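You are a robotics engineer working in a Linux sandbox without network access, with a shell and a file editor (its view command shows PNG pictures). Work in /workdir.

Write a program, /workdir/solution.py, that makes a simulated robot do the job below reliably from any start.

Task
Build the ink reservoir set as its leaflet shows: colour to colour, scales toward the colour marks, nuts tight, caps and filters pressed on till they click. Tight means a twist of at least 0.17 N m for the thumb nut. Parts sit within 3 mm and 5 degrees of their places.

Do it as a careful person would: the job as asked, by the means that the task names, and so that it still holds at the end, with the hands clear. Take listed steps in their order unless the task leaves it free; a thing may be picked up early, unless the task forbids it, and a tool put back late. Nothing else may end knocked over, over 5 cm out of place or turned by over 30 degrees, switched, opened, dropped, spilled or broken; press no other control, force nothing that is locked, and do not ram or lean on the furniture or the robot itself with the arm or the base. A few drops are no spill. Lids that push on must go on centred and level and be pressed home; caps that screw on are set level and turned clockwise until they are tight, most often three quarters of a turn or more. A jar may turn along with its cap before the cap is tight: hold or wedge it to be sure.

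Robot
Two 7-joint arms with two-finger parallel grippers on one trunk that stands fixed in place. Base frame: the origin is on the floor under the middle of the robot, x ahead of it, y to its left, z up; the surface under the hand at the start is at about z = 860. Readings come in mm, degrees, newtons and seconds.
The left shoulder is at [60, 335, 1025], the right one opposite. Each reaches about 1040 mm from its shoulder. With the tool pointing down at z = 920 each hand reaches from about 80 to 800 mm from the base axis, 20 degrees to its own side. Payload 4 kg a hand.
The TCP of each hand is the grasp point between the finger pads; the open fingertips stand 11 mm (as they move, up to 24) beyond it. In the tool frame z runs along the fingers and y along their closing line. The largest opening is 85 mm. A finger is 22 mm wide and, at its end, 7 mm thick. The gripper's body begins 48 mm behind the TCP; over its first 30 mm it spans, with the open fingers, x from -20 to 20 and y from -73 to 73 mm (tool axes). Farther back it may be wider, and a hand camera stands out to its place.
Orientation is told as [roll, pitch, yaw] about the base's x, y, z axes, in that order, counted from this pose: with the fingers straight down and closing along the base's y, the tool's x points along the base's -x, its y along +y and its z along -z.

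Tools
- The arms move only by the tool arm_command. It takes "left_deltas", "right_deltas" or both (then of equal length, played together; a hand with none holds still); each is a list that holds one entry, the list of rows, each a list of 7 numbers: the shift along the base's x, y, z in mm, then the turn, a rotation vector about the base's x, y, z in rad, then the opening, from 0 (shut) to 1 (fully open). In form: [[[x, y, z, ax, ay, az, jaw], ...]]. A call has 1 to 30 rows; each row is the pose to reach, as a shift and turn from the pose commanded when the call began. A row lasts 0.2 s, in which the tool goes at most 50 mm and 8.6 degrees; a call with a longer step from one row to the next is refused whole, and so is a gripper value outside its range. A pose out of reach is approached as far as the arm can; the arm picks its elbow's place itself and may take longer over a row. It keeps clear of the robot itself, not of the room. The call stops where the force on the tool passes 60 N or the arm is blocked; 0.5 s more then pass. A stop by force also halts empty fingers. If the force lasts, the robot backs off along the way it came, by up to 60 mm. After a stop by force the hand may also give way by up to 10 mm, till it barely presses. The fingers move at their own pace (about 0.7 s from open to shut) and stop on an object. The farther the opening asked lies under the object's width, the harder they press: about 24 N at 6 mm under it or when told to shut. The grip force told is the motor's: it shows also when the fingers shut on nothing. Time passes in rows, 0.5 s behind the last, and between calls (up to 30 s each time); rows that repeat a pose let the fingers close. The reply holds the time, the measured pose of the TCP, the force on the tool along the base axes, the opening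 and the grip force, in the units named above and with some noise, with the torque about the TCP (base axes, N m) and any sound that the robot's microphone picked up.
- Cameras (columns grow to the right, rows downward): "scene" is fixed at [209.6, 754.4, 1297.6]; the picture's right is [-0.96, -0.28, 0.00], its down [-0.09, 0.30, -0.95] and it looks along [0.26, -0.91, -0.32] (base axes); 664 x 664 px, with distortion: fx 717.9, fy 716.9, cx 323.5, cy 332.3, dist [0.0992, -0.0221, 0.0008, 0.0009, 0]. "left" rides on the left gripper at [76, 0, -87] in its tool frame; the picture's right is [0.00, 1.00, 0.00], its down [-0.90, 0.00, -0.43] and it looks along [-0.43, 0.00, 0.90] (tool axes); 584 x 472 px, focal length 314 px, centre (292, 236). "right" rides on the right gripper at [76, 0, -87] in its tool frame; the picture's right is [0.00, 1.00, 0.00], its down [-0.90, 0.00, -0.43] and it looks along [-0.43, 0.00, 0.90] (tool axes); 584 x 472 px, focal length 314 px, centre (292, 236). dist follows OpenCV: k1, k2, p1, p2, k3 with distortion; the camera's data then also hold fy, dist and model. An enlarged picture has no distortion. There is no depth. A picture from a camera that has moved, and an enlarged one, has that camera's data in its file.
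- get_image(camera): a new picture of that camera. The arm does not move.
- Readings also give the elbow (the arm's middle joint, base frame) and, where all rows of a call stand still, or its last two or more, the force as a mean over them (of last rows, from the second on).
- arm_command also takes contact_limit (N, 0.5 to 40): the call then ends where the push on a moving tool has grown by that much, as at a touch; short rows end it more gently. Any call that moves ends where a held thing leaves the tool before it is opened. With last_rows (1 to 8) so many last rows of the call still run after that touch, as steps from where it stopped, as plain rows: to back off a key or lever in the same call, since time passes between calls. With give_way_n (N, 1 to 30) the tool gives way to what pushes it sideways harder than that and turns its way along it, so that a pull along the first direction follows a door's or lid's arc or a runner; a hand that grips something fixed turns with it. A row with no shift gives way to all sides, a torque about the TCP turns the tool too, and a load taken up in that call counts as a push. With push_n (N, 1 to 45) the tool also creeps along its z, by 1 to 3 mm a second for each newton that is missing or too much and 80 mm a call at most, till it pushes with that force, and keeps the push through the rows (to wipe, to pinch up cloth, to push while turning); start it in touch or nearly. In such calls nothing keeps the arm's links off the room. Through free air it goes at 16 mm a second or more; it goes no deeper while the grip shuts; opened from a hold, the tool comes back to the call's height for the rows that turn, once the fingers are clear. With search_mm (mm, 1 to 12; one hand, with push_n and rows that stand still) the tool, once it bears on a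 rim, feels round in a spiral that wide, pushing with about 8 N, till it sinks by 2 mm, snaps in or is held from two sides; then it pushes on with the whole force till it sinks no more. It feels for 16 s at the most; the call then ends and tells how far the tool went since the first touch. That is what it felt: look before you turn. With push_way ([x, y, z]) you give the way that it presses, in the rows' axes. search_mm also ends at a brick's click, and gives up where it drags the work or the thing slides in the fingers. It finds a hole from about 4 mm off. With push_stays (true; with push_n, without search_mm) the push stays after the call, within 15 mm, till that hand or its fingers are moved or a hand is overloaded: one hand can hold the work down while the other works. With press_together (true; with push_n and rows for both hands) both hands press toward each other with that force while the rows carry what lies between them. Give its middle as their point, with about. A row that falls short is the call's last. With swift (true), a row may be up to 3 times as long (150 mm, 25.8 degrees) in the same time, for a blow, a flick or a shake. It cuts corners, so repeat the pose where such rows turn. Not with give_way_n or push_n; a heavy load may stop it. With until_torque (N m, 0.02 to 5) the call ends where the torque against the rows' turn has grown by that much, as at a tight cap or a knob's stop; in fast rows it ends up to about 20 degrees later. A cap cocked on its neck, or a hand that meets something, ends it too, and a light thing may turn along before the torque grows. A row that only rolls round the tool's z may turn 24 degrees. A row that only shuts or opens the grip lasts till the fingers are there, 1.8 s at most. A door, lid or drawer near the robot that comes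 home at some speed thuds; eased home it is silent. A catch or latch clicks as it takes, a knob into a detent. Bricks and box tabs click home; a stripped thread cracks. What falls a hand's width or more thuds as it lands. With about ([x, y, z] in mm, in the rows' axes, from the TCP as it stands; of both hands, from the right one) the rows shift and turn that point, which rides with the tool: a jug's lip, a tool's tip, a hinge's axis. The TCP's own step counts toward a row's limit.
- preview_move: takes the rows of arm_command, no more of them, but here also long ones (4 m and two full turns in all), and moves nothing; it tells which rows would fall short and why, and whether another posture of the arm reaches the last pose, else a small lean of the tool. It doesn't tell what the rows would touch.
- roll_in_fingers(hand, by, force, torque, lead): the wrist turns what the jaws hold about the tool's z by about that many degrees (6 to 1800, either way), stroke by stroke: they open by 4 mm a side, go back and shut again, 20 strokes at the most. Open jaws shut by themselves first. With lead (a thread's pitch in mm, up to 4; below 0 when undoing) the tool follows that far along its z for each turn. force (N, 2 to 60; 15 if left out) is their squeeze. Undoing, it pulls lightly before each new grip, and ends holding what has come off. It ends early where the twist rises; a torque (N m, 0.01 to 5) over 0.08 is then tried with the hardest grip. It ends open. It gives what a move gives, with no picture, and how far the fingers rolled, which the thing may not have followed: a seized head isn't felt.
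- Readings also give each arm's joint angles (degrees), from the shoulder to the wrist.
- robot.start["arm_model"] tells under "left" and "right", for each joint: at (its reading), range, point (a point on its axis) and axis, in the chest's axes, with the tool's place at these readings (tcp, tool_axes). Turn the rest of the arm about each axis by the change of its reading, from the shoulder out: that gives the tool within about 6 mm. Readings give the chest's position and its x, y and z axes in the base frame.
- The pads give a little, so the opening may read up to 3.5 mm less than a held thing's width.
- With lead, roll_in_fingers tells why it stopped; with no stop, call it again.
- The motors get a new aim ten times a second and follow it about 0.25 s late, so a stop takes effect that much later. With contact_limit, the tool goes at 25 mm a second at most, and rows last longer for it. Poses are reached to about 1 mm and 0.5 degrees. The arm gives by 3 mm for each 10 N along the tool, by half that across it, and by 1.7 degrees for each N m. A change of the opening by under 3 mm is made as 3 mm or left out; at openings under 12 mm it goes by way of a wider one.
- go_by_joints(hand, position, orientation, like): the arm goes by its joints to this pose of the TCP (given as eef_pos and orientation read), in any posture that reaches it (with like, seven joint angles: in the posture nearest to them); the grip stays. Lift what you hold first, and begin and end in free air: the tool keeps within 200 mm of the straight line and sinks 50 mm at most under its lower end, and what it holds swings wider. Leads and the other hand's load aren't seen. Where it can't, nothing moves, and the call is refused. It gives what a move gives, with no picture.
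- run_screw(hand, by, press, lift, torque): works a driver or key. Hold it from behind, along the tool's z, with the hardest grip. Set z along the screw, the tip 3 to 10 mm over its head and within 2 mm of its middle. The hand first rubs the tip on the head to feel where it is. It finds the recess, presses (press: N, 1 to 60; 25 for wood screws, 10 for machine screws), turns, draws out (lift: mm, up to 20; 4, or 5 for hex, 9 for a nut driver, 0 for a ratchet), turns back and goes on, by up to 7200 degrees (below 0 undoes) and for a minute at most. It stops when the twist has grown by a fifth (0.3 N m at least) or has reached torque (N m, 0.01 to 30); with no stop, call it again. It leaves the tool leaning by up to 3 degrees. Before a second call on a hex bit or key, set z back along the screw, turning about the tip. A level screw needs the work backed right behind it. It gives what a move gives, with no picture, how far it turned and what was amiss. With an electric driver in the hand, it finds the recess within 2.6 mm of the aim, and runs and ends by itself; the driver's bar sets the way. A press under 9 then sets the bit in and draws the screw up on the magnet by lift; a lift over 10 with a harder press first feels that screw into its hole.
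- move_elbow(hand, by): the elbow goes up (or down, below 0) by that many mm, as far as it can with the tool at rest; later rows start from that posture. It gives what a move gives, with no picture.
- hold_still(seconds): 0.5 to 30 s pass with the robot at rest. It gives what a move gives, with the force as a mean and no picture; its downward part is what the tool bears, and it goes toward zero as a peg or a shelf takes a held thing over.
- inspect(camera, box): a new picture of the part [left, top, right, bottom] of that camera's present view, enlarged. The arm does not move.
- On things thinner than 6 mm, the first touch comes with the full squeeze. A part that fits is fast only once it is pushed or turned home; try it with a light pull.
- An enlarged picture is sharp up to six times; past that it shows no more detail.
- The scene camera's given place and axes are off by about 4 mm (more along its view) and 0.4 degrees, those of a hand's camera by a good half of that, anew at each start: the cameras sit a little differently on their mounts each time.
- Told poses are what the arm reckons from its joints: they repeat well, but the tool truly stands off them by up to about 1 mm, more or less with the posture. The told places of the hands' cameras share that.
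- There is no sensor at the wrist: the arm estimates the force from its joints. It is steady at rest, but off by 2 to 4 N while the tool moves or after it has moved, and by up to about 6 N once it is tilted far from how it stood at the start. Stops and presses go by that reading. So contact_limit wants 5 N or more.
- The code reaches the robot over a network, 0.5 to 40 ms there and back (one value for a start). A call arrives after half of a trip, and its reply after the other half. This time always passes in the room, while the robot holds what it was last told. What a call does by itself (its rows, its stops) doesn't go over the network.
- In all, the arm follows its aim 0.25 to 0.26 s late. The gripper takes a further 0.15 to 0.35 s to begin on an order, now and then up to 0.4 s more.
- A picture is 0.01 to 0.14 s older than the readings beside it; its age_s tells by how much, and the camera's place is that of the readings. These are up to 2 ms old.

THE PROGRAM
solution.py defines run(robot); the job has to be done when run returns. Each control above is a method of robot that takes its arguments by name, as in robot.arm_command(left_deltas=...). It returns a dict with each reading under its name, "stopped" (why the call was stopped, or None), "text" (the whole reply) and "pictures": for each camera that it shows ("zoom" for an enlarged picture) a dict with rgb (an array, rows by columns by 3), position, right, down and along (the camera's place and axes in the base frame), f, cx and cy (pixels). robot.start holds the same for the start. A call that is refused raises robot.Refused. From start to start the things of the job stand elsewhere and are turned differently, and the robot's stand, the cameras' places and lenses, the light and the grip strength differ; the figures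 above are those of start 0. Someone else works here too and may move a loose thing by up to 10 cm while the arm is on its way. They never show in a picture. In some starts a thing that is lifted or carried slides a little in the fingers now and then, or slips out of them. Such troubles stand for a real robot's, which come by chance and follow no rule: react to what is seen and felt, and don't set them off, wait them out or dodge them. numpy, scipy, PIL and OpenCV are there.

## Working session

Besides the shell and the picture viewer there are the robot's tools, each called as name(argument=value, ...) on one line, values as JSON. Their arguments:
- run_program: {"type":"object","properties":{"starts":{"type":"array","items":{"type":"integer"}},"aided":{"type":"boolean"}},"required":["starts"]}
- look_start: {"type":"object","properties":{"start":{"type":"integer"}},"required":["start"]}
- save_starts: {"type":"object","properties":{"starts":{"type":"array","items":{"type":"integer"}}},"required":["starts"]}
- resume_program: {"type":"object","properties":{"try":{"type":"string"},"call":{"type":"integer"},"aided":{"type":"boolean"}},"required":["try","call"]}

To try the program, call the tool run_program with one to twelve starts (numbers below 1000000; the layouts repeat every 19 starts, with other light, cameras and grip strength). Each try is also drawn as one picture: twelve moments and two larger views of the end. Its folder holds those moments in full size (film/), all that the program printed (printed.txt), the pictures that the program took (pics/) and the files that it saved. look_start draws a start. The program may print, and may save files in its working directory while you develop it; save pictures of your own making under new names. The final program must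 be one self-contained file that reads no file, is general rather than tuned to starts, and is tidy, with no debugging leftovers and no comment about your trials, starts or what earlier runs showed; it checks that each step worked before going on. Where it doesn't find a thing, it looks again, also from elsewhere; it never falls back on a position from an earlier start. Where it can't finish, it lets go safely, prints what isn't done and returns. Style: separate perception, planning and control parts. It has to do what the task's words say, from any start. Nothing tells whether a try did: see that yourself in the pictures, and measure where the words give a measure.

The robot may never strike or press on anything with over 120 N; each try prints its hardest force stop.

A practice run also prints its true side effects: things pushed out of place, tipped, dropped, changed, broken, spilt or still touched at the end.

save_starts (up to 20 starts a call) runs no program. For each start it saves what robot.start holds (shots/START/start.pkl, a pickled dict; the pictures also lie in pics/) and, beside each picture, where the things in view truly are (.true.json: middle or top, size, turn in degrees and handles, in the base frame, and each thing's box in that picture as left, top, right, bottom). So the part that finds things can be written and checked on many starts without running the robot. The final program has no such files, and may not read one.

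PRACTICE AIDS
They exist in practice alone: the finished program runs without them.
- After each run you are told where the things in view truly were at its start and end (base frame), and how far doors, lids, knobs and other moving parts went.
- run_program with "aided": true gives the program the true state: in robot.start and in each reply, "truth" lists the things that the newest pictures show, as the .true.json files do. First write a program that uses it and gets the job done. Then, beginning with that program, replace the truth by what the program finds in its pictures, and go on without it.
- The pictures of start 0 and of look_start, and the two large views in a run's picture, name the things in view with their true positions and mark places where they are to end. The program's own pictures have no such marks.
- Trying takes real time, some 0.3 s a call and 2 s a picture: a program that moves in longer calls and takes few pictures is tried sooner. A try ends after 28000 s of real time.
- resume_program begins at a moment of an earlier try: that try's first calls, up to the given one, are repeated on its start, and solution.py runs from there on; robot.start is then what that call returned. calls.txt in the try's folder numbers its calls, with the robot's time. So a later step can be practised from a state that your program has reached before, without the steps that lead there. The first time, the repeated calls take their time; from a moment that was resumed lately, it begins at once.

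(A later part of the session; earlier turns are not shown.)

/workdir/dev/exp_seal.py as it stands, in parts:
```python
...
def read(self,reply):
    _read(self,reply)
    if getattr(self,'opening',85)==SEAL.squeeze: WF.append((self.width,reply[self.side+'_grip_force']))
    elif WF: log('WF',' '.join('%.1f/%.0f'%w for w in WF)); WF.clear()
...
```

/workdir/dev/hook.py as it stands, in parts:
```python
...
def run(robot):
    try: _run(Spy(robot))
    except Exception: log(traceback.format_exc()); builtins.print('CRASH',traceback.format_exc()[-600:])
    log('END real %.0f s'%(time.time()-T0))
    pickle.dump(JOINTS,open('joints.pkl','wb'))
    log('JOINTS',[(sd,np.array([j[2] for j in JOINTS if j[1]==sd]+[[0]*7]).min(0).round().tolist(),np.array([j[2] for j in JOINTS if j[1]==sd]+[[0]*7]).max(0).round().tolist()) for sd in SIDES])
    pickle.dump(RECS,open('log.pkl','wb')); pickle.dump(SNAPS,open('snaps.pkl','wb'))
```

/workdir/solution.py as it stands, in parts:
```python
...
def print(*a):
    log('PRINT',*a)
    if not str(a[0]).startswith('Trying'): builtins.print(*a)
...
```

```bash
cd /workdir; ls; wc -l src/*.py; cat dev/mk.sh; cat dev/hook.py
```

```text
dev
pics
runs
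shots
solution.py
src
start0
    15 src/00_head.py
   220 src/10_geometry.py
   192 src/20_kit.py
   111 src/25_world.py
   163 src/30_vision.py
   375 src/35_finding.py
   445 src/40_planning.py
   180 src/50_control.py
   269 src/60_bench.py
   448 src/70_job.py
  2418 total
#!/bin/bash
# usage: mk.sh [hook]
cd /workdir
python3 - "$@" <<'PY'
import sys,glob
src='\n\n'.join(open(f).read().strip('\n')+'\n' for f in sorted(glob.glob('src/*.py')))
if len(sys.argv)>3:
    import pickle; src+='\nRESUME=%r\n'%pickle.load(open('runs/%03d_start%s/snaps.pkl'%(int(sys.argv[2].split('.')[0]),sys.argv[2].split('.')[1]),'rb'))[int(sys.argv[3])]
if len(sys.argv)>1: src+='\n\n'+open('dev/'+sys.argv[1]+'.py').read()
open('solution.py','w').write(src); compile(src,'solution.py','exec')
PY
import pickle,time,traceback,functools,builtins,os
LOG=open('log.txt','w'); T0=time.time(); NOW=[0.,0]; TRUTH={}; RECS=[]; STACK=[]; STATE={}; JOINTS=[]
def log(*a): builtins.print('%4d %4.0f'%(NOW[1],NOW[0]),'  '*len(STACK),*a,file=LOG,flush=True)
def print(*a):
    log('PRINT',*a)
    if not str(a[0]).startswith('Trying'): builtins.print(*a)
def fmt(v):
    if isinstance(v,Sighting): return 'S%.2f %s'%(v.score,fmt(v.pose))
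    if isinstance(v,Fit): return 'F%.2f %s'%(v.support,fmt(v.pose))
    if isinstance(v,Transfer): return 'T%.1f %s held%s pick%s place%s'%(v.cost,v.grip.side,fmt(v.grip.held),coordinates(v.grip.side,v.pick).round().astype(int).tolist(),coordinates(v.grip.side,v.place).round().astype(int).tolist())
    if isinstance(v,np.ndarray) and v.shape==(4,4): return '%s^%.1f'%(v[:3,3].round(1).tolist(),min(lean(v),180-lean(v)))
    if isinstance(v,np.ndarray): return str(v.round(1).tolist())
    if isinstance(v,(float,np.floating)): return '%.1f'%v
    if isinstance(v,str): return v[:50]
    if isinstance(v,Kind): return v.name
    if isinstance(v,(Part,str,int,bool,np.bool_)) or v is None: return str(v)
    if isinstance(v,(list,tuple)) and len(v)<4 and not hasattr(v,'_fields'): return '['+','.join(map(fmt,v))+']'
    return '.'
class Spy:
    def __init__(s,r): s.r=r; s.start=r.start; s.Refused=r.Refused
    def __getattr__(s,n):
        f=getattr(s.r,n)
        def g(**k):
            reply=f(**k); NOW[1]+=1; NOW[0]=reply.get('time_s',NOW[0]); STATE['reply']=reply
            if reply.get('truth'): STATE['truth']=reply['truth']
            for sd in SIDES:
                if sd+'_joint angles' in reply and sd+'_deltas' in k:
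                    j=reply[sd+'_joint angles']; JOINTS.append((NOW[1],sd,j,reply[sd+'_eef_pos'],reply[sd+'_orientation']))
            for l in reply['text'].splitlines():
                if l.startswith('heard') or 'short' in l or 'reach' in l: log('TXT',l[:160])
            if reply.get('stopped') and 'changed by as much' not in reply['stopped']: log('STOP',reply['stopped'].split('; the comm')[0][:140])
            return reply
        return g
def terr(part,pose=None):
    pose=part.pose if pose is None else pose
    ts=[t for t in STATE.get('truth',[]) if t['name']==str(part)]
    if pose is None or not ts: return ''
    c=np.concatenate(part.shape.at(pose).corners()); m=(c.min(0)+c.max(0))/2
    t=min(ts,key=lambda t:np.linalg.norm(m-t['centre'])); e=m-t['centre']
    return 'err%s tilt%s%s'%(e.round(1).tolist(),t['tilt'],' BAD' if np.abs(e).max()>3.2 else '')
def wrap(owner,name,enter=False,after=None):
    f=getattr(owner,name) if owner else globals()[name]
    def g(*a,**k):
        t=time.time(); args=' '.join(x for x in map(fmt,a[:2] if name in('fit_held','identify') else a) if x!='.')
        if enter: log('>',name,args)
        STACK.append(name)
        try: r=f(*a,**k)
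        finally: STACK.pop()
        extra=after(a,r) if after else ''
        if not enter: log(name,args,'->',fmt(r),extra,'(%.1fs)'%(time.time()-t) if time.time()-t>3 else '')
        return r
    setattr(owner,name,g) if owner else globals().__setitem__(name,g)
for n in 'advance put_down set_aside free survey seek comb tighten press'.split(): wrap(Builder,n,True)
wrap(Builder,'plan'); wrap(Builder,'align'); wrap(Builder,'calibrate')
wrap(Builder,'check',after=lambda a,r:'%s n%d %s #%d'%(fmt(a[1].pose),len(a[1].views),terr(a[1]),len(RECS)-1))
wrap(Builder,'identify',after=lambda a,r:' '.join('%s %s %s'%(p,fmt(p.pose),terr(p)) for p in a[2] if p.pose is not None)+' #%d'%(len(RECS)-1))
wrap(None,'fit_held',after=lambda a,r:'%s w%.1f #%d'%(terr(a[1],a[2]@r.pose),STATE['B'].arm.width,len(RECS)-1))
wrap(None,'see_seated',after=lambda a,r:'%s #%d'%(terr(a[1],r.pose),len(RECS)-1))
wrap(Builder,'turn',after=lambda a,r:'%s arc%d at%s'%(a[2].side,a[2].arc,fmt(a[0].arm.pose)))
for n in "feel push".split(): wrap(Arm,n,after=lambda a,r:'at%s w%.1f F%s T%s'%(fmt(a[0].pose),a[0].width,STATE['reply'][a[0].side+'_wrist_force'][2],STATE['reply'][a[0].side+'_ft_torque'][2]))
_pic=Arm.picture
def pic(self,*a):
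    v=_pic(self,*a); B=STATE['B']
    im=cv2.imencode('.jpg',np.clip(v.image/self.gains,0,255).round().astype(np.uint8)[:,:,::-1],[cv2.IMWRITE_JPEG_QUALITY,96,cv2.IMWRITE_JPEG_SAMPLING_FACTOR,cv2.IMWRITE_JPEG_SAMPLING_FACTOR_444])[1]
    RECS.append(dict(side=self.side,args=a,jpg=im,gains=self.gains,camera=v.camera,focal=v.focal,centre=v.centre,tool=self.pose,width=self.width,stack=list(STACK),truth=STATE.get('truth'),call=NOW[1],
        carrier=B.world.carrier,tray=B.world.tray,bays=B.world.bays,parts=[(p.pose,p.grip and tuple(p.grip),p.slot,p.fast) for p in B.world.parts])); return v
Arm.picture=pic
_init=Builder.__init__
def init(self,robot): STATE['B']=self; _init(self,robot)
Builder.__init__=init
SNAPS={}
_recover=Builder.recover
def recover(self):
    W=self.world
    if time.time()-T0>(600 if 'RESUME' in globals() else 2700): raise RuntimeError('dev time limit')
    SNAPS[NOW[1]]=pickle.dumps(dict(carrier=W.carrier,tray=W.tray,bays=W.bays,parts=[(p.pose,p.grip and tuple(p.grip),p.slot,p.fast) for p in W.parts],
        arms={s:(a.opening,a.mount,a.bias,a.gains) for s,a in self.arms.items()},side=self.arm.side))
    _recover(self)
Builder.recover=recover
def restore(self):
    d=pickle.loads(RESUME); W=self.world=World(d['carrier']); W.tray=d['tray']; W.bays=d['bays']
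    for p,(pose,grip,slot,fast) in zip(W.parts,d['parts']): p.pose,p.grip,p.slot,p.fast=pose,grip and Grip(*grip),slot,fast
    for s,a in self.arms.items(): a.opening,a.mount,a.bias,a.gains=d['arms'][s]; a._read(a.robot.start); a.stalled=False
    self.arm=self.arms[d['side']]
if 'RESUME' in globals(): Builder.get_to_know=restore
_run=run
def run(robot):
    try: _run(Spy(robot))
    except Exception: log(traceback.format_exc()); builtins.print('CRASH',traceback.format_exc()[-600:])
    log('END real %.0f s'%(time.time()-T0))
    pickle.dump(JOINTS,open('joints.pkl','wb'))
    log('JOINTS',[(sd,np.array([j[2] for j in JOINTS if j[1]==sd]+[[0]*7]).min(0).round().tolist(),np.array([j[2] for j in JOINTS if j[1]==sd]+[[0]*7]).max(0).round().tolist()) for sd in SIDES])
    pickle.dump(RECS,open('log.pkl','wb')); pickle.dump(SNAPS,open('snaps.pkl','wb'))
```

```bash
cd /workdir; python3 - <<'E'
s=open('dev/hook.py').read()
s=s.replace("def run(robot):\n    try:","def run(robot):\n    global T0; T0=time.time()\n    try:")
s=s.replace("(600 if 'RESUME' in globals() else 2700)","(1200 if 'RESUME' in globals() else 3000)")
open('dev/hook.py','w').write(s)
E
dev/mk.sh hook 35.42 754; grep -n "global T0" solution.py; cat src/60_bench.py
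```

```text
2523:    global T0; T0=time.time()
# ======================================================================================
# Control: both arms at the bench, and looking about
# ======================================================================================

PARKED_POSES = {side: tool_pose((440, 520 * sign, 1080), 110 * sign) for side, sign in SIDES.items()}
PARKED_JOINTS = [-28, 16, 0, 82, 0, 82, 96]
FREE_AIR = 1050.0


class Bench:
    """Moves the arms safely and keeps the picture of the world up to date."""

    def __init__(self, robot):
        self.arms = {side: Arm(robot, side) for side in SIDES}
        self.arm = self.arms["right"]
        self.last_seen = {}
        self.unseen = np.zeros((0, 3))      # points on the bench that a search has still to see
        self.world = World(frame((600, 0, TABLE_HEIGHT - TABLE_TOP)))

    # ---- moving ----

    def route(self, side, start, goal, opening, part=None, held=None):
        """A way for the hand, empty or holding the part; None if there is none."""
        load = (cloud(part.shape.at(held), 6),) if part else ()
        router = Router(side, start, hand_clouds(int(max(opening, 0))) + load, self.world.scenery(without=[part]))
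        return router.route(goal, stay_high=not part)

    def travel(self, arm, goal):
        part = next((part for part in self.world.parts if part.grip and part.grip.side == arm.side), None)
        route = self.route(arm.side, arm.pose, goal, arm.width, part, part and part.grip.held)
        if route is None:
            raise Trouble(f"there is no way for the {arm.side} hand")
        arm.follow(route)

    def park(self, side):
        arm = self.arms[side]
        if max(arm.error(PARKED_POSES[side])) > 12:
            self.travel(arm, PARKED_POSES[side])
            if np.abs(np.subtract(arm.joints, PARKED_JOINTS)).max() > 55:
                arm.go_by_joints(PARKED_POSES[side], PARKED_JOINTS)

    def reset_stalled(self):
        """Takes each stalled arm up into free air, and from there by its joints to its parking place."""
        for side, arm in list(self.arms.items()) * 2:
            x, _, z = arm.pose[:3, 3]
            if arm.stalled and (z < FREE_AIR or x > 600):
                try:
                    self.travel(arm, shifted(arm.pose, [min(480 - x, 0), 0, max(FREE_AIR + 40 - z, 0)]))
                except Trouble as trouble:
                    print(f"Could not draw back: {trouble}.")
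            if arm.stalled and arm.pose[2, 3] > FREE_AIR:
                arm.go_by_joints(PARKED_POSES[side], PARKED_JOINTS)

    def use(self, side):
        """The arm of this side, with the other one out of its way."""
        self.park("left" if side == "right" else "right")
        self.arm = self.arms[side]
        return self.arm

    def sides_for(self, point):
        return sorted(SIDES, key=lambda side: -SIDES[side] * point[1] - 120 * (side == self.arm.side))

    def stand_to_see(self, point, sides=None, **wishes):
        """Brings a camera to where it sees the point; returns its arm, or None."""
        for side in sides or self.sides_for(point):
            arm = self.arms[side]
            for pose in islice(viewpoints(side, point, self.world.scenery(), **wishes), 4):
                route = self.route(side, arm.pose, pose, arm.width)
                if route is None:
                    continue
                try:
                    self.use(side).follow(route)
                except Trouble as trouble:
                    print(f"Looking from elsewhere: {trouble}.")
                    self.reset_stalled()
                    continue
                arm.set_fingers(FULL_OPENING)
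                arm.wait()
                return arm
        return None

    # ---- getting to know the carrier and the cameras ----

    def find_carrier(self):
        best = best_of(*(find_carrier(arm.picture()) for arm in self.arms.values()))
        self.reset_stalled()
        for x, y in product((600, 500, 700), (0, -120, 120)):
            if best.score <= LIKELY and self.stand_to_see(np.array([x, y, TABLE_HEIGHT]), distance=330):
                best = best_of(best, find_carrier(self.arm.picture()))
        if best.score <= LIKELY:
            raise Trouble("the carrier is not to be found")
        self.world = World(best.pose)

    def calibrate(self, side):
        """Finds the camera's place on its mount and its colour cast; returns the carrier's pose as it sees it."""
        sign, carrier, fits = SIDES[side], self.world.carrier, []
        point = moved(carrier, (0, 25 * sign, 10))
        for yaw in (0, 90, 180, 265):
            if self.stand_to_see(point, [side], yaws=sign * (yaw + np.array([0, 15, -15, 30])), distance=235):
                fit = refit_carrier(self.arm.picture(point, 95), carrier)
                fits += [fit] if fit.support > 0.3 else []
        if len(fits) < 2:
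            raise Trouble(f"the {side} camera does not see the carrier well")
        self.arm.gains = grey_gains(fits)
        self.arm.mount, carrier = calibrate_mount(fits)
        return carrier

    def read_marks(self):
        """Notes which ink belongs in which bay."""
        votes, eyes, carrier = 0, [], self.world.carrier
        for side in self.sides_for(carrier[:3, 3]) * 2:
            yaws = SIDES[side] * np.array([0, 15, 30, 330])
            if self.stand_to_see(moved(carrier, (-60, 0, 0)), [side], yaws=yaws, avoid=eyes):
                eyes.append(self.arm.eye)
                votes = votes + read_marks(self.arm.picture(moved(carrier, (-30, 0, 8)), 90), carrier)
                bays, inks = linear_sum_assignment(-votes)
                if np.sort(votes[bays, inks])[1] > 0.4:
                    self.world.bays = {INKS[ink]: BAYS[bay] for bay, ink in zip(bays, inks)}
                    return
        raise Trouble("the colour marks cannot be read")

    def get_to_know(self):
        self.find_carrier()
        self.world = World(self.calibrate("left"))
        self.arms["right"].bias = (self.world.carrier - self.calibrate("right"))[:3, 3] * [1, 1, 0]
        self.arm.wait()
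        self.read_marks()
        self.survey()

    # ---- keeping track of the parts ----

    def close_look(self, part):
        view = self.arm.picture(part.middle, 0.6 * max(part.kind.size) + 20)
        return look_at(view, part, part.middle, self.world)

    def check(self, part, strict=True):
        """Looks closely at a loose part. One that does not show is forgotten, if `strict` or if seen only once."""
        look = self.close_look(part)
        earlier = [Look(view, part.middle, look.grain) for view in part.views
                   if angle_between(view.eye - part.middle, look.view.eye - part.middle) > 12]
        for looks in ([[look, *earlier[:2]]] if earlier else []) + [[look]]:
            sighting = track(looks, part, self.world)
            if sighting.score > (SURE if len(looks) > 1 or not strict else LIKELY):
                part.pose, part.views = sighting.pose, tuple(look.view for look in looks)
                return True
        if strict or len(part.views) < 2:
            part.forget()
        return False

    def worth_a_look(self, part, view):
        """Whether this view would tell more of a loose part than those before."""
        distance = np.linalg.norm(view.eye - part.middle)
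        if distance > 380 or not view.contains(part.middle, 35) or not is_exposed(view, part, self.world):
            return False
        nearest = min((np.linalg.norm(old.eye - part.middle) for old in part.views), default=1e3)
        angles = [angle_between(old.eye - part.middle, view.eye - part.middle) for old in part.views]
        return distance < 0.6 * nearest or (len(angles) == 1 and angles[0] > 20)

    def look_around(self, threshold=SURE, margin=100, known=None):
        """From where the hand stands, notices loose parts that have moved and finds missing ones."""
        world, view = self.world, self.arm.picture()
        look = Look(view, view.on_level(view.centre, world.carrier[2, 3]), 0.1)
        for part in [part for part in world.loose() if part is not known]:
            absent = looks_absent(look, part, world)
            if absent or self.worth_a_look(part, view):
                self.check(part, strict=absent)
        for large, paints in product((True, False), PAINT_GROUPS):
            tried = []
            for point in unexplained(look, world, paints, large, margin):
                wanted = [part for part in world.missing() if part.kind is not BAR and (part.kind is RESERVOIR) == large
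                          and (part.paint in paints or (part.kind is FILTER and "white" in paints))]
                if not wanted or len(tried) > 5:
                    break
                if all(np.linalg.norm(point - other) > 20 for other in tried) and world.things().distance(point[None]) > -1:
                    tried.append(point)
                    self.identify(point, wanted, large, threshold)
        self.unseen = self.unseen[~in_plain_sight(view, self.unseen, world)]

    def identify(self, point, wanted, large, threshold):
        """Looks closely at a blob and notes the wanted part that it turns out to be."""
        view, found = self.arm.picture(point, 85 if large else 36), []
        distinct = {(part.kind, part.paint): part for part in wanted}.values()
        looks = {part: [look_at(view, part, point, self.world)] for part in distinct}
        for usual in (True, False):
            found += [(locate(looks[part], part, view.project(point), 30 if large else 13, self.world, usual), part)
                      for part in distinct]
            sighting, part = max(found, key=lambda entry: entry[0].rank)
            if sighting.score > (SURE if large else 0.7):
                break
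        sighting = settled(looks[part], part, sighting, self.world)
        if sighting.score > threshold:
            part.pose, part.views = sighting.pose, (looks[part][0].view,)

    def search(self, part, view, points, reach, usual, threshold=SURE):
        """Tries the part's shape about each of these points; returns whether it was found."""
        looks = [look_at(view, part, np.mean(points, 0), self.world)]
        best = best_of(*(locate(looks, part, view.project(point), reach, self.world, usual) for point in points))
        if best.score > threshold:
            part.pose, part.views = settled(looks, part, best, self.world).pose, (looks[0].view,)
        return best.score > threshold

    def find_bar(self, bar):
        rests, eyes = moved(self.world.tray, (BAR_RESTS_X, 0, BAR_RESTS_TOP + 4)), []
        around = [rests + [x, y, 0] for x, y in product((0, -50, 50, -100, 100, 150), (0, -50, 50, -100, 100))]
        for points, usual in (([rests], True), (around, True), (around, False)):
            if self.stand_to_see(rests, distance=280 if len(points) == 1 else 340, avoid=eyes):
                eyes.append(self.arm.eye)
                view = self.arm.picture(rests, 130) if len(points) == 1 else self.arm.picture()
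                if self.search(bar, view, points, 32, usual):
                    return

    def comb(self, part, near, eyes, threshold):
        """Searches on the set and in the shelf's shadow, where a small part's colour may not stand out."""
        world = self.world
        height = BAR_TOP if all(reservoir.fitted for reservoir in world.of_kind(RESERVOIR)) else 6
        middles = [moved(world.carrier, (0, y, height)) for y in (*BAYS, *(y for _, y in POSTS))]
        shadow = moved(world.tray, [(180, y, TABLE_TOP + 7) for y in range(-400, 401, 50)])
        middles += [middle for middle in shadow if np.linalg.norm(middle - near) < 130]
        for middle in sorted(middles, key=lambda point: np.linalg.norm(point - near)):
            used = eyes.setdefault(middle.tobytes(), [])
            if self.stand_to_see(middle, distance=200, avoid=used):
                used.append(self.arm.eye)
                view = self.arm.picture(middle, 50)
                points = [middle + [x, y, 0] for x, y in product((-22, 0, 22), (-13, 13))]
                if any(self.search(part, view, points, 14, usual, threshold) for usual in (True, False)):
                    return

    def look_at_spot(self, point, eyes, threshold=SURE, margin=130):
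        """Looks around at the point, from a place that is not among the `eyes` used for it before."""
        used = [eye for spot, eye in eyes if np.linalg.norm(spot - point) < 60]
        if self.stand_to_see(point, avoid=used):
            eyes.append((point, self.arm.eye))
            self.look_around(threshold, margin)
        self.unseen = self.unseen[np.linalg.norm(self.unseen - point, axis=1) > 30]

    def look_over(self, near, eyes, done, threshold=SURE):
        """Looks at what is still unseen, wide stretches and those about `near` first, until `done()`."""
        while len(self.unseen) and not done():
            worth = 1 + 10 * np.exp(-(np.linalg.norm(self.unseen - near, axis=1) / 150) ** 2)
            closeness = np.exp(-(np.linalg.norm(self.unseen[:, None] - self.unseen, axis=-1) / 80) ** 2)
            self.look_at_spot(self.unseen[np.argmax(closeness @ worth)], eyes, threshold)

    def survey(self):
        """Looks over the tray, and then into the corners if parts are missing."""
        world, eyes = self.world, []
        self.find_bar(*world.of_kind(BAR))
        for x, y in ((-120, -200), (20, -200), (-140, 0), (20, 0), (-120, 190), (20, 190)):
            self.look_at_spot(moved(world.tray, (x, y, 0)), eyes, margin=20)
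        self.unseen = world.patches()
        self.look_over(world.tray[:3, 3], eyes, lambda: all(part.kind is BAR for part in world.missing()))

    def seek(self, part):
        """Looks for a missing part, first where it was last seen, then everywhere and less and less choosily."""
        if part.kind is BAR:
            return self.find_bar(part)
        near, eyes, combed = self.last_seen.get(part, self.world.carrier[:3, 3]), [], {}
        alike = [other for other in self.world.missing() if (other.kind, other.paint) == (part.kind, part.paint)]

        def found():
            return any(other.pose is not None for other in alike)

        for threshold in (SURE, 0.5, 0.45, 0.4):
            self.unseen = self.world.patches()
            for _ in range(2):
                if not found():
                    self.look_at_spot(near, eyes, threshold)
            self.look_over(near, eyes, found, threshold)
            if not found() and part.kind is not RESERVOIR:
                self.comb(part, near, combed, threshold)
```

```bash
cd /workdir; cat src/70_job.py
```

```text
# ======================================================================================
# The job: handling the parts, and the leaflet's steps
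# ======================================================================================

class Handler(Bench):
    """Takes parts, carries them and sets them down."""

    def __init__(self, robot):
        super().__init__(robot)
        self.attempts = Counter()
        self.first_grip = None      # how the held part sat at first, and the opening that it gave

    def plan(self, part, places, ways=transfers):
        """A cheap transfer of the part to one of the places that has routes, or None.

        After failures it tries other grips, and makes do with less and less room.
        """
        failures, found = max(self.attempts[part] - 2, 0), []
        scenery = self.world.scenery(without=[part])
        plans = (islice(ways(part, places, scenery, self.arm.side, slack), 12)
                 for slack in sorted({0.0, min(0.5 * failures, 2.5)}))
        for plan in chain.from_iterable(plans):
            grip = plan.grip
            over_pick = shifted(plan.pick, clearing(part, grip, plan.pick))
            over_place = shifted(plan.place, UP * hover_height(part.kind))
            if (self.route(grip.side, self.arms[grip.side].pose, over_pick, grip.coming)
                    and self.route(grip.side, plan.pick, over_place, grip.width, part, grip.held)):
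                found.append(plan)
            if len(found) > failures % 4:
                break
        return found[-1] if found else None

    def approach(self, part, plan):
        """Goes over the part and looks at it; returns the grip's pose, or None if the plan no longer suits."""
        arm, grip, before = self.use(plan.grip.side), plan.grip, part.pose
        over = shifted(plan.pick, clearing(part, grip, plan.pick))
        hidden = view_cost(over, moved(before, UP * part.kind.size[2]), self.world.things(without=[part])) > 1
        if hidden and self.stand_to_see(part.middle, [arm.side], distance=190) and not self.stays(part):
            return None
        arm.set_fingers(min(arm.opening, grip.coming))
        self.travel(arm, over)
        arm.set_fingers(grip.coming)
        arm.wait()
        if not hidden and not self.stays(part):
            return None
        pick = displacement(part.kind, before, part.pose) @ plan.pick
        fits = pick_cost(part, grip, pick, self.world.scenery(without=[part]), slack=0.7) is not None
        return pick if fits else None

    def stays(self, part):
        """Looks at the part and around it; returns whether it is still about where it was."""
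        before = part.pose
        self.check(part)
        self.look_around(known=part)
        return part.pose is not None and difference(part.kind, before, part.pose) < 5

    def take(self, part, grip, pick):
        """Comes straight in on the part and shuts the fingers on it."""
        arm, way_out = self.arm, clearing(part, grip, pick)
        arm.settle(shifted(pick, way_out))
        left = arm.feel(pick[:3, 3], -unit(way_out), 10)
        if left > 1.5:
            arm.draw_back(way_out - left * unit(way_out))
            raise Trouble(f"the fingers met something beside the {part}")
        arm.set_fingers(0.0 if grip.rough else part.kind.squeeze)
        arm.wait()
        part.forget()
        if not (arm.gripping and (-16 if grip.rough else -4.5) < arm.width - grip.width < 2.5):
            arm.set_fingers(max(grip.coming, arm.width + 4))
            arm.draw_back(way_out)
            raise Trouble(f"the fingers did not get the {part} right")
        part.grip = grip
        self.see_held(part, lifted=False)

    def see_held(self, part, lifted=True):
        """Notes how the part now sits in the fingers. A small one that has slid far is better taken anew."""
        arm, kind = self.arm, part.kind
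        if not arm.gripping:
            raise Trouble(f"the {part} has slipped out of the fingers")
        if part.grip.rough:
            return
        middle = moved(arm.pose @ part.grip.held, UP * kind.size[2] / 2)
        view = arm.picture(middle, 0.5 * max(kind.size) + 14).among(self.world.things().near(middle, 200))
        sighting = fit_held(view, part, arm.pose, arm.width, lifted)
        if sighting.score > LIKELY:
            part.grip = part.grip._replace(held=sighting.pose)
        now = part.grip._replace(width=arm.width)
        first = self.first_grip = self.first_grip if lifted else now
        slid = kind.round and self.attempts[part] < 4 and difference(kind, first.held, now.held) > 2.8
        if slid or abs(now.width - first.width) > kind.give:
            part.grip, self.first_grip = part.grip._replace(width=max(arm.width, part.grip.width)), now
            raise Trouble(f"the {part} has shifted in the fingers")

    def carry(self, part, places, plan=None):
        """Carries the held part to just over one of the places, minding slips; returns its pose when placed."""
        arm = self.arm
        held, place = (plan.grip.held, plan.place) if plan else (None, None)
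        for _ in range(6):
            if held is None or difference(part.kind, held, part.grip.held) > 2.5:
                choice = best_place(part, part.grip, places, self.world.scenery(), slack=1.2)
                if choice is None:
                    raise Trouble(f"the {part} cannot be set down as it is held")
                held, place = part.grip.held, choice[1]
            over = shifted(place, UP * hover_height(part.kind))
            route = self.route(arm.side, arm.pose, over, part.grip.width, part, part.grip.held)
            if route is None:
                raise Trouble(f"there is no way to carry the {part}")
            for waypoint in route:
                arm.follow([waypoint], 26)
                self.see_held(part)
                if difference(part.kind, held, part.grip.held) > 2.5:
                    break
            else:
                return place @ held
        raise Trouble(f"the {part} keeps sliding in the fingers")

    def let_go(self, part):
        """Opens the fingers and rises; the part stays where it is."""
        arm, grip = self.arm, part.grip._replace(endwise=False)
        part.forget()
        part.pose = arm.pose @ grip.held
        self.last_seen[part] = part.middle
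        arm.set_fingers(grip.leaving)
        arm.draw_back(clearing(part, grip, arm.pose))
        arm.wait()

    def table_places(self, part):
        return resting_places(part, self.world.spare_spots(), self.world.scenery(without=[part]))

    def put_down(self, part, plan=None):
        """Sets the held part down on the table."""
        place = self.carry(part, self.table_places(part), plan) @ inverse(part.grip.held)
        self.arm.settle(shifted(place, UP * hover_height(part.kind)))
        self.arm.lower(place[2, 3] - 0.5, 6)
        self.let_go(part)
        self.check(part)

    def set_aside(self, part):
        """Moves a loose part to a free spot, nearer to upright if it is not; returns whether there was a way."""
        plan = self.plan(part, self.table_places(part))
        if plan is None and part.kind.round:
            plan = self.plan(part, self.table_places(part), rough_transfers)
        pick = self.approach(part, plan) if plan else None
        if pick is not None:
            self.take(part, plan.grip, pick)
            self.put_down(part, plan)
        return plan is not None

    def free(self, part):
        """Makes a part that cannot go straight to its seat easier to take."""
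        neighbours = [(other.shape.at(other.pose).distance(part.middle[None])[0], index, other)
                      for index, other in enumerate(self.world.loose()) if other is not part]
        for other in [part] + [other for gap, _, other in sorted(neighbours) if gap < max(part.kind.size) + 60]:
            if self.set_aside(other):
                return
        self.look_again(part)
        raise Trouble(f"there is no way to take the {part}")

    def look_again(self, part):
        """Looks at a part from elsewhere, and forgets it unless two views agree on it."""
        if self.stand_to_see(part.middle, avoid=[view.eye for view in part.views], distance=220):
            if self.check(part) and len(part.views) < 2:
                part.forget()
            self.look_around()

    def leave(self, part):
        """Sets the held part down on whatever lies straight under it."""
        foot = np.concatenate(part.shape.at(self.arm.pose @ part.grip.held).corners())[:, 2].min()
        self.arm.lower(self.arm.pose[2, 3] - foot + self.world.levels().min(), 6)
        self.let_go(part)
        self.check(part)

    def recover(self):
        """Frees the hand after a step that failed."""
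        arm = self.arm
        self.reset_stalled()
        for part, release in product(self.world.parts, (self.put_down, self.put_down, self.leave)):
            for _ in range(2 if part.grip else 0):
                arm.wait()
            if part.grip and not arm.gripping:
                part.forget()
                self.last_seen[part] = np.r_[arm.pose[:2, 3], self.world.carrier[2, 3]]
            elif part.grip:
                try:
                    release(part)
                except Trouble as trouble:
                    print(f"Still holding the {part}: {trouble}.")


class Builder(Handler):
    """Goes through the leaflet."""

    ATTEMPTS = 30

    def candidates(self, kind, slot):
        """The parts that may go to this slot; if one is there already, that one alone."""
        parts = [part for part in self.world.of_kind(kind) if part.paint == slot or part.paint not in INKS]
        return [part for part in parts if part.slot == slot] or [part for part in parts if not part.fitted]

    def undone(self):
        """For each stage in turn, its kind and the slots still to be done."""
        stages = [(kind, [slot for slot in slots if not any(part.fast for part in self.candidates(kind, slot))])
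                  for kind, slots in STAGES]
        return [(kind, slots) for kind, slots in stages if slots]

    def build(self):
        while self.undone():
            kind, slots = self.undone()[0]
            self.attempts[kind] += 1
            if self.attempts[kind] > self.ATTEMPTS:
                raise Trouble(f"a {kind.name} will not go to its place")
            try:
                self.recover()
                if not self.clear_ahead(kind):
                    self.advance(kind, slots)
            except Trouble as trouble:
                print(f"Trying again: {trouble}.")

    def clear_ahead(self, kind):
        """Moves a later part that lies on the set, or that the reservoirs would wall in; returns whether there was one."""
        scenery = self.world.finished().scenery()
        for part in self.world.loose():
            if part.kind is not kind and self.attempts[part] < 7 and (
                    self.world.lies_on_set(part) or (kind is RESERVOIR and not is_handy(part, scenery))):
                self.attempts[part] += 1
                self.free(part)
                return True
        return False

    def choose(self, kind, slots):
        """The part and slot to do next, with the transfer if there is one."""
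        def pairs():
            return [(part, slot) for slot in slots for part in self.candidates(kind, slot) if part.pose is not None]

        if not pairs():
            self.seek(max(self.candidates(kind, slots[0]), key=lambda part: part in self.last_seen))
        if not pairs():
            raise Trouble(f"a {kind.name} is not to be found")
        for part, slot in pairs():
            if self.sits(part, slot) or self.is_cocked(part, slot):
                return part, slot, None
        options, astray = [], [pair for pair in pairs() if self.world.lies_on_set(pair[0])]
        for part, slot in sorted(astray or pairs(), key=lambda pair: self.attempts[pair[0]]):
            if all(part is not tried for _, tried, _, _ in options):
                places = seat_places(kind, self.world.seat(kind, slot))
                plan = self.plan(part, places) if lean(part.pose) < 40 else None
                options.append(((plan.cost if plan else 1e3) + 3 * self.attempts[part], part, slot, plan))
                if options[-1][0] < (6 if kind.round else 1.5):
                    break
        return min(options, key=lambda option: option[0])[1:]

    def advance(self, kind, slots):
        """Fits one more part of this kind, or clears the way for that."""
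        part, slot, plan = self.choose(kind, slots)
        cocked = self.is_cocked(part, slot)
        self.attempts[part] += 1
        self.last_seen[part] = part.middle
        if not (cocked or self.sits(part, slot)):
            if plan is None:
                return self.free(part)
            if kind is RESERVOIR and self.attempts[part] % 3 == 0:
                self.confirm(*self.candidates(SEAL, slot), slot)
            pick = self.approach(part, plan)
            if pick is None:
                return
            self.take(part, plan.grip, pick)
            self.insert(part, slot, plan)
        part.slot = slot
        if kind is NUT:
            self.tighten(part)
        elif cocked or (kind.clicks and not part.fast):
            self.press(part)
        part.fast = True

    def sits(self, part, slot):
        """Whether the part is on its seat, home or not."""
        error = inverse(self.world.seat(part.kind, slot)) @ part.pose
        play = THREAD if part.kind is NUT else 0
        error[2, 3] -= np.clip(error[2, 3], -play, 0)
        return difference(part.kind, np.eye(4), error) < 3

    def is_cocked(self, part, slot):
        """Whether the part is a seal that has caught on its spigot, so that a press may still take it home."""
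        offset = moved(inverse(self.world.seat(part.kind, slot)), part.middle)
        return (part.kind is SEAL and self.attempts[part] % 4 < 3 and not self.sits(part, slot)
                and np.hypot(*offset[:2]) < 4.5 and lean(part.pose) < 35)

    def align(self, part, slot):
        """Looks at what the part goes on; returns the motion by which that lies off its noted place."""
        arm, world = self.arm, self.world
        seat = world.seat(part.kind, slot)
        owner = world.reservoir(slot) if part.kind in (CAP, FILTER) else None
        shape, pose = (owner.shape, owner.pose) if owner else (carrier_shape(), world.carrier)
        others = world.things(without=[owner or "carrier"]) + part.shape.at(arm.pose @ part.grip.held)
        view = arm.picture(moved(seat, UP * part.kind.entry), 45 if owner or part.kind is NUT else 75).among(others)
        fit = fit_shape([view], shape, pose, (1.5, 1.5, 0.1, 0, 0, 0.1))
        if fit.support < 0.25:
            return np.eye(4)
        if owner:
            owner.pose = fit.pose
        else:
            world.move_carrier(fit.pose)
        return fit.pose @ inverse(pose)

    def insert(self, part, slot, plan):
        """Carries the held part to its seat, sets it on and lets go."""
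        arm, kind = self.arm, part.kind
        for last_try in (False, False, True):
            goal = self.carry(part, seat_places(kind, self.world.seat(kind, slot)), plan)
            place = self.align(part, slot) @ goal @ inverse(part.grip.held)
            plan = plan._replace(grip=part.grip, place=place)
            arm.settle(shifted(place, UP * (kind.entry + 4)))
            level = place[2, 3]
            clicked = kind.clicks and self.click_on(kind, level)
            if clicked or (last_try and -2 < arm.pose[2, 3] - level < 4 if kind.clicks else self.set_on(kind, level)):
                self.let_go(part)
                part.fast = clicked
                return self.confirm(part, slot)
            arm.rise(level + hover_height(kind) - arm.pose[2, 3])
            arm.wait()
            self.see_held(part)
        raise Trouble(f"the {part} does not go on")

    def set_on(self, kind, level):
        """Lowers the held part, feeling round if it catches; returns whether the tool got down to this level."""
        self.arm.lower(level - (3.5 if kind is RESERVOIR else 0.5), min(kind.push, 10))
        if self.arm.pose[2, 3] > level + (1.5 if kind is SEAL else 2.5):
            self.arm.push(kind.push, search=2 if kind is NUT else 3)
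        return self.arm.pose[2, 3] < level + 2.5

    def click_on(self, kind, level):
        """Lowers the held part and pushes it home, feeling round if need be; returns whether it clicked."""
        arm, clicks = self.arm, self.arm.clicks
        arm.lower(level - 0.5, 10)
        for force, search in ((kind.push, None), (kind.push, 4), (kind.push + 3, None)):
            if arm.clicks == clicks and (search or -3 < arm.pose[2, 3] - level < 4.8):
                arm.push(force, 2, search)
        return arm.clicks > clicks

    def confirm(self, part, slot, sunk=0.0):
        """Checks by eye that the part is on its seat, or `sunk` millimetres down its thread."""
        seat, eyes = self.world.seat(part.kind, slot) @ frame(-UP * sunk), []
        expected = displacement(part.kind, part.pose, seat) @ part.pose if part.pose is not None else seat
        for _ in range(3):
            part.pose = expected
            sighting = see_seated(self.close_look(part), part)
            if sighting.score > SURE:
                part.pose = sighting.pose
                if self.sits(part, slot):
                    return
            eyes.append(self.arm.eye)
            self.stand_to_see(moved(seat, UP * part.kind.size[2]), avoid=eyes, distance=200)
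        self.last_seen[part], part.slot, part.fast = part.middle, None, False
        self.check(part)
        raise Trouble(f"the {part} is not on its seat")

    def press(self, part):
        """Presses a part home with the shut fingertips."""
        scenery, seat, options = self.world.scenery(without=[part]), self.world.seat(part.kind, part.slot), []
        for cost, grip in pressing_grips(part.kind):
            choice = best_place(part, grip, seat_places(part.kind, seat), scenery)
            options += [(cost + choice[0] + (grip.side != self.arm.side), grip.side, choice[1])] if choice else []
        if not options:
            raise Trouble(f"the {part} cannot be pressed")
        _, side, pose = min(options, key=lambda option: option[0])
        arm = self.use(side)
        arm.set_fingers(0.0)
        self.travel(arm, shifted(pose, UP * 20))
        arm.settle(shifted(pose, UP * 14))
        touched = arm.lower(pose[2, 3] - 4, 8) > 0.5
        for share in (0.4, 0.7, 1) if touched else ():
            arm.push(share * FIRM_PUSH, 1.6)
        arm.rise(25)
        arm.set_fingers(part.kind.size[0] + 9)
        self.confirm(part, part.slot)
        if not touched:
            raise Trouble(f"the fingertips missed the {part}")

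    def tighten(self, nut):
        """Runs a nut down its stud stroke by stroke, and on until it holds against the hardest grip."""
        home = self.world.seat(NUT, nut.slot) @ frame(-UP * THREAD)
        strokes = screw_strokes(home, self.world.scenery(without=[nut]), self.arm.side)
        if not strokes:
            raise Trouble("a nut cannot be reached")
        stroke = strokes[0]
        self.surround(nut, stroke)
        needed = 360 * (max(nut.pose[2, 3] - home[2, 3], 0) / PITCH + 1.2)
        for turned in np.arange(0, needed + 720, stroke.arc):
            resisted = self.turn(nut, stroke, home[2, 3], testing=turned >= needed - stroke.arc)
            if resisted:
                break
            self.arm.twist(nut.pose[:3, 3], stroke.arc)
        self.arm.rise(22)
        self.arm.wait()
        self.confirm(nut, nut.slot, THREAD)
        if not resisted:
            raise Trouble("a nut does not come tight")

    def surround(self, nut, stroke):
        """Brings the open fingers down round a nut that sits on its stud."""
        arm = self.use(stroke.side)
        arm.set_fingers(STROKE_OPENING)
        self.travel(arm, shifted(stroke.start(nut), UP * 22))
        arm.wait()
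        sighting = see_seated(self.close_look(nut), nut)
        if sighting.score > LIKELY:
            nut.pose = frame([*sighting.pose[:2, 3], nut.pose[2, 3]])
        arm.settle(shifted(stroke.start(nut), UP * 20))
        if arm.lower(stroke.start(nut)[2, 3], 10) > 1.5:
            raise Trouble("the fingers met something beside a nut")

    def turn(self, nut, stroke, floor, testing):
        """One stroke on the nut, ending with open fingers; if `testing`, tells whether it felt tight."""
        arm, centre = self.arm, nut.pose[:3, 3]
        sink = np.clip(centre[2] - floor, 0, PITCH * stroke.arc / 360)
        arm.settle(stroke.start(nut))
        try:
            arm.set_fingers(0.0)
            if abs(arm.width - NUT.size[0]) > 2.5:
                raise Trouble("the fingers did not get a nut right")
            left = arm.twist(centre, -stroke.arc, sink, TIGHT_TWIST if testing else None)
            if left:
                arm.twist(centre, left)
        finally:
            arm.set_fingers(STROKE_OPENING)
        nut.pose = shifted(nut.pose, -UP * sink)
        return bool(left)

    def finish(self):
        """Lets go of whatever is held and draws the hands back from the set."""
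        self.recover()
        for arm in sorted(self.arms.values(), key=lambda arm: arm is not self.arm):
            try:
                self.travel(arm, tool_pose((410, 230 * SIDES[arm.side], 1150), 0))
            except Trouble as trouble:
                print(f"Could not withdraw: {trouble}.")


def run(robot):
    builder = Builder(robot)
    try:
        builder.get_to_know()
        builder.build()
    except Trouble as trouble:
        print(f"Giving up: {trouble}.")
    builder.finish()
    for kind, slots in builder.undone():
        print(f"Not done: {len(slots)} x {kind.name}.")
```

resume_program(try="035_start42", call=754)

```text
start 42: the program ran to its end; ended at 1642 s after 210 calls; force stops 0; side effects: none; picture: runs/039_start42/film.png
truly, at the start (base frame, mm): port seal middle [688.0, 230.0, 865.0], turned 102.0 degrees; black reservoir middle [591.0, 140.0, 910.0], turned 18.0 degrees; port seal middle [441.0, -320.0, 871.0], turned 11.0 degrees; blue reservoir middle [466.0, 138.0, 910.0], turned -144.0 degrees; port seal middle [689.0, -136.0, 865.0], turned -17.0 degrees; pink reservoir middle [616.0, 215.0, 910.0], turned -88.0 degrees; port seal middle [402.0, -95.0, 865.0], turned -129.0 degrees; yellow reservoir middle [506.0, 215.0, 910.0], turned -84.0 degrees; strap bar middle [461.0, -50.0, 878.0], turned -90.0 degrees; thumb nut middle [528.0, -71.0, 873.0], turned 49.0 degrees; thumb nut middle [606.0, -347.0, 873.0], turned -111.0 degrees; black filler cap middle [548.0, -273.0, 873.0], turned 76.0 degrees; blue filler cap middle [639.0, -207.0, 873.0], turned 47.0 degrees; pink filler cap middle [699.0, -177.0, 867.0], turned -112.0 degrees; yellow filler cap middle [527.0, -187.0, 873.0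], turned 83.0 degrees; black vent filter middle [497.0, -264.0, 876.0], turned 77.0 degrees
truly, at the end (base frame, mm): black reservoir middle [605.0, 25.0, 915.0], turned -90.0 degrees; blue reservoir middle [605.0, -25.0, 915.0], turned -90.0 degrees; pink reservoir middle [605.0, -75.0, 915.0], turned -90.0 degrees; yellow reservoir middle [605.0, -126.0, 915.0], turned -90.0 degrees; strap bar middle [609.0, -49.0, 947.0], turned -90.0 degrees; thumb nut middle [608.0, -166.0, 958.0], turned -115.0 degrees; thumb nut middle [608.0, 66.0, 958.0], turned -48.0 degrees; black filler cap middle [588.0, 25.0, 950.0], turned 76.0 degrees; blue filler cap middle [588.0, -25.0, 950.0], turned -44.0 degrees; pink filler cap middle [588.0, -75.0, 950.0], turned -174.0 degrees; yellow filler cap middle [588.0, -126.0, 950.0], turned 82.0 degrees; black vent filter middle [625.0, 25.0, 962.0], turned 76.0 degrees; blue vent filter middle [625.0, -25.0, 962.0], turned -17.0 degrees; pink vent filter middle [625.0, -75.0, 962.0], turned 146.0 degrees; yellow vent filter middle [625.0, -126.0, 962.0], turned 96.0 degrees; teal t-shirt middle [558.0, 380.0, 882.0], its own corners (two of the hem, then the upper outer ends) [[507.0, 357.0, 863.0], [562.0, 386.0, 862.0], [590.0, 318.0, 861.0], [514.0, 495.0, 861.0]], the middle of its top edge [603.0, 415.0, 862.0], 22% lying open
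```

```bash
cd /workdir; dev/mk.sh hook; grep -c RESUME= solution.py; cp -r src /tmp/src_040; cat runs/039_start42/printed.txt | head; python3 -c "
for s in range(57,76): print(s, s%19, end='; ')"
```

```text
0
57 0; 58 1; 59 2; 60 3; 61 4; 62 5; 63 6; 64 7; 65 8; 66 9; 67 10; 68 11; 69 12; 70 13; 71 14; 72 15; 73 16; 74 17; 75 18; 
```

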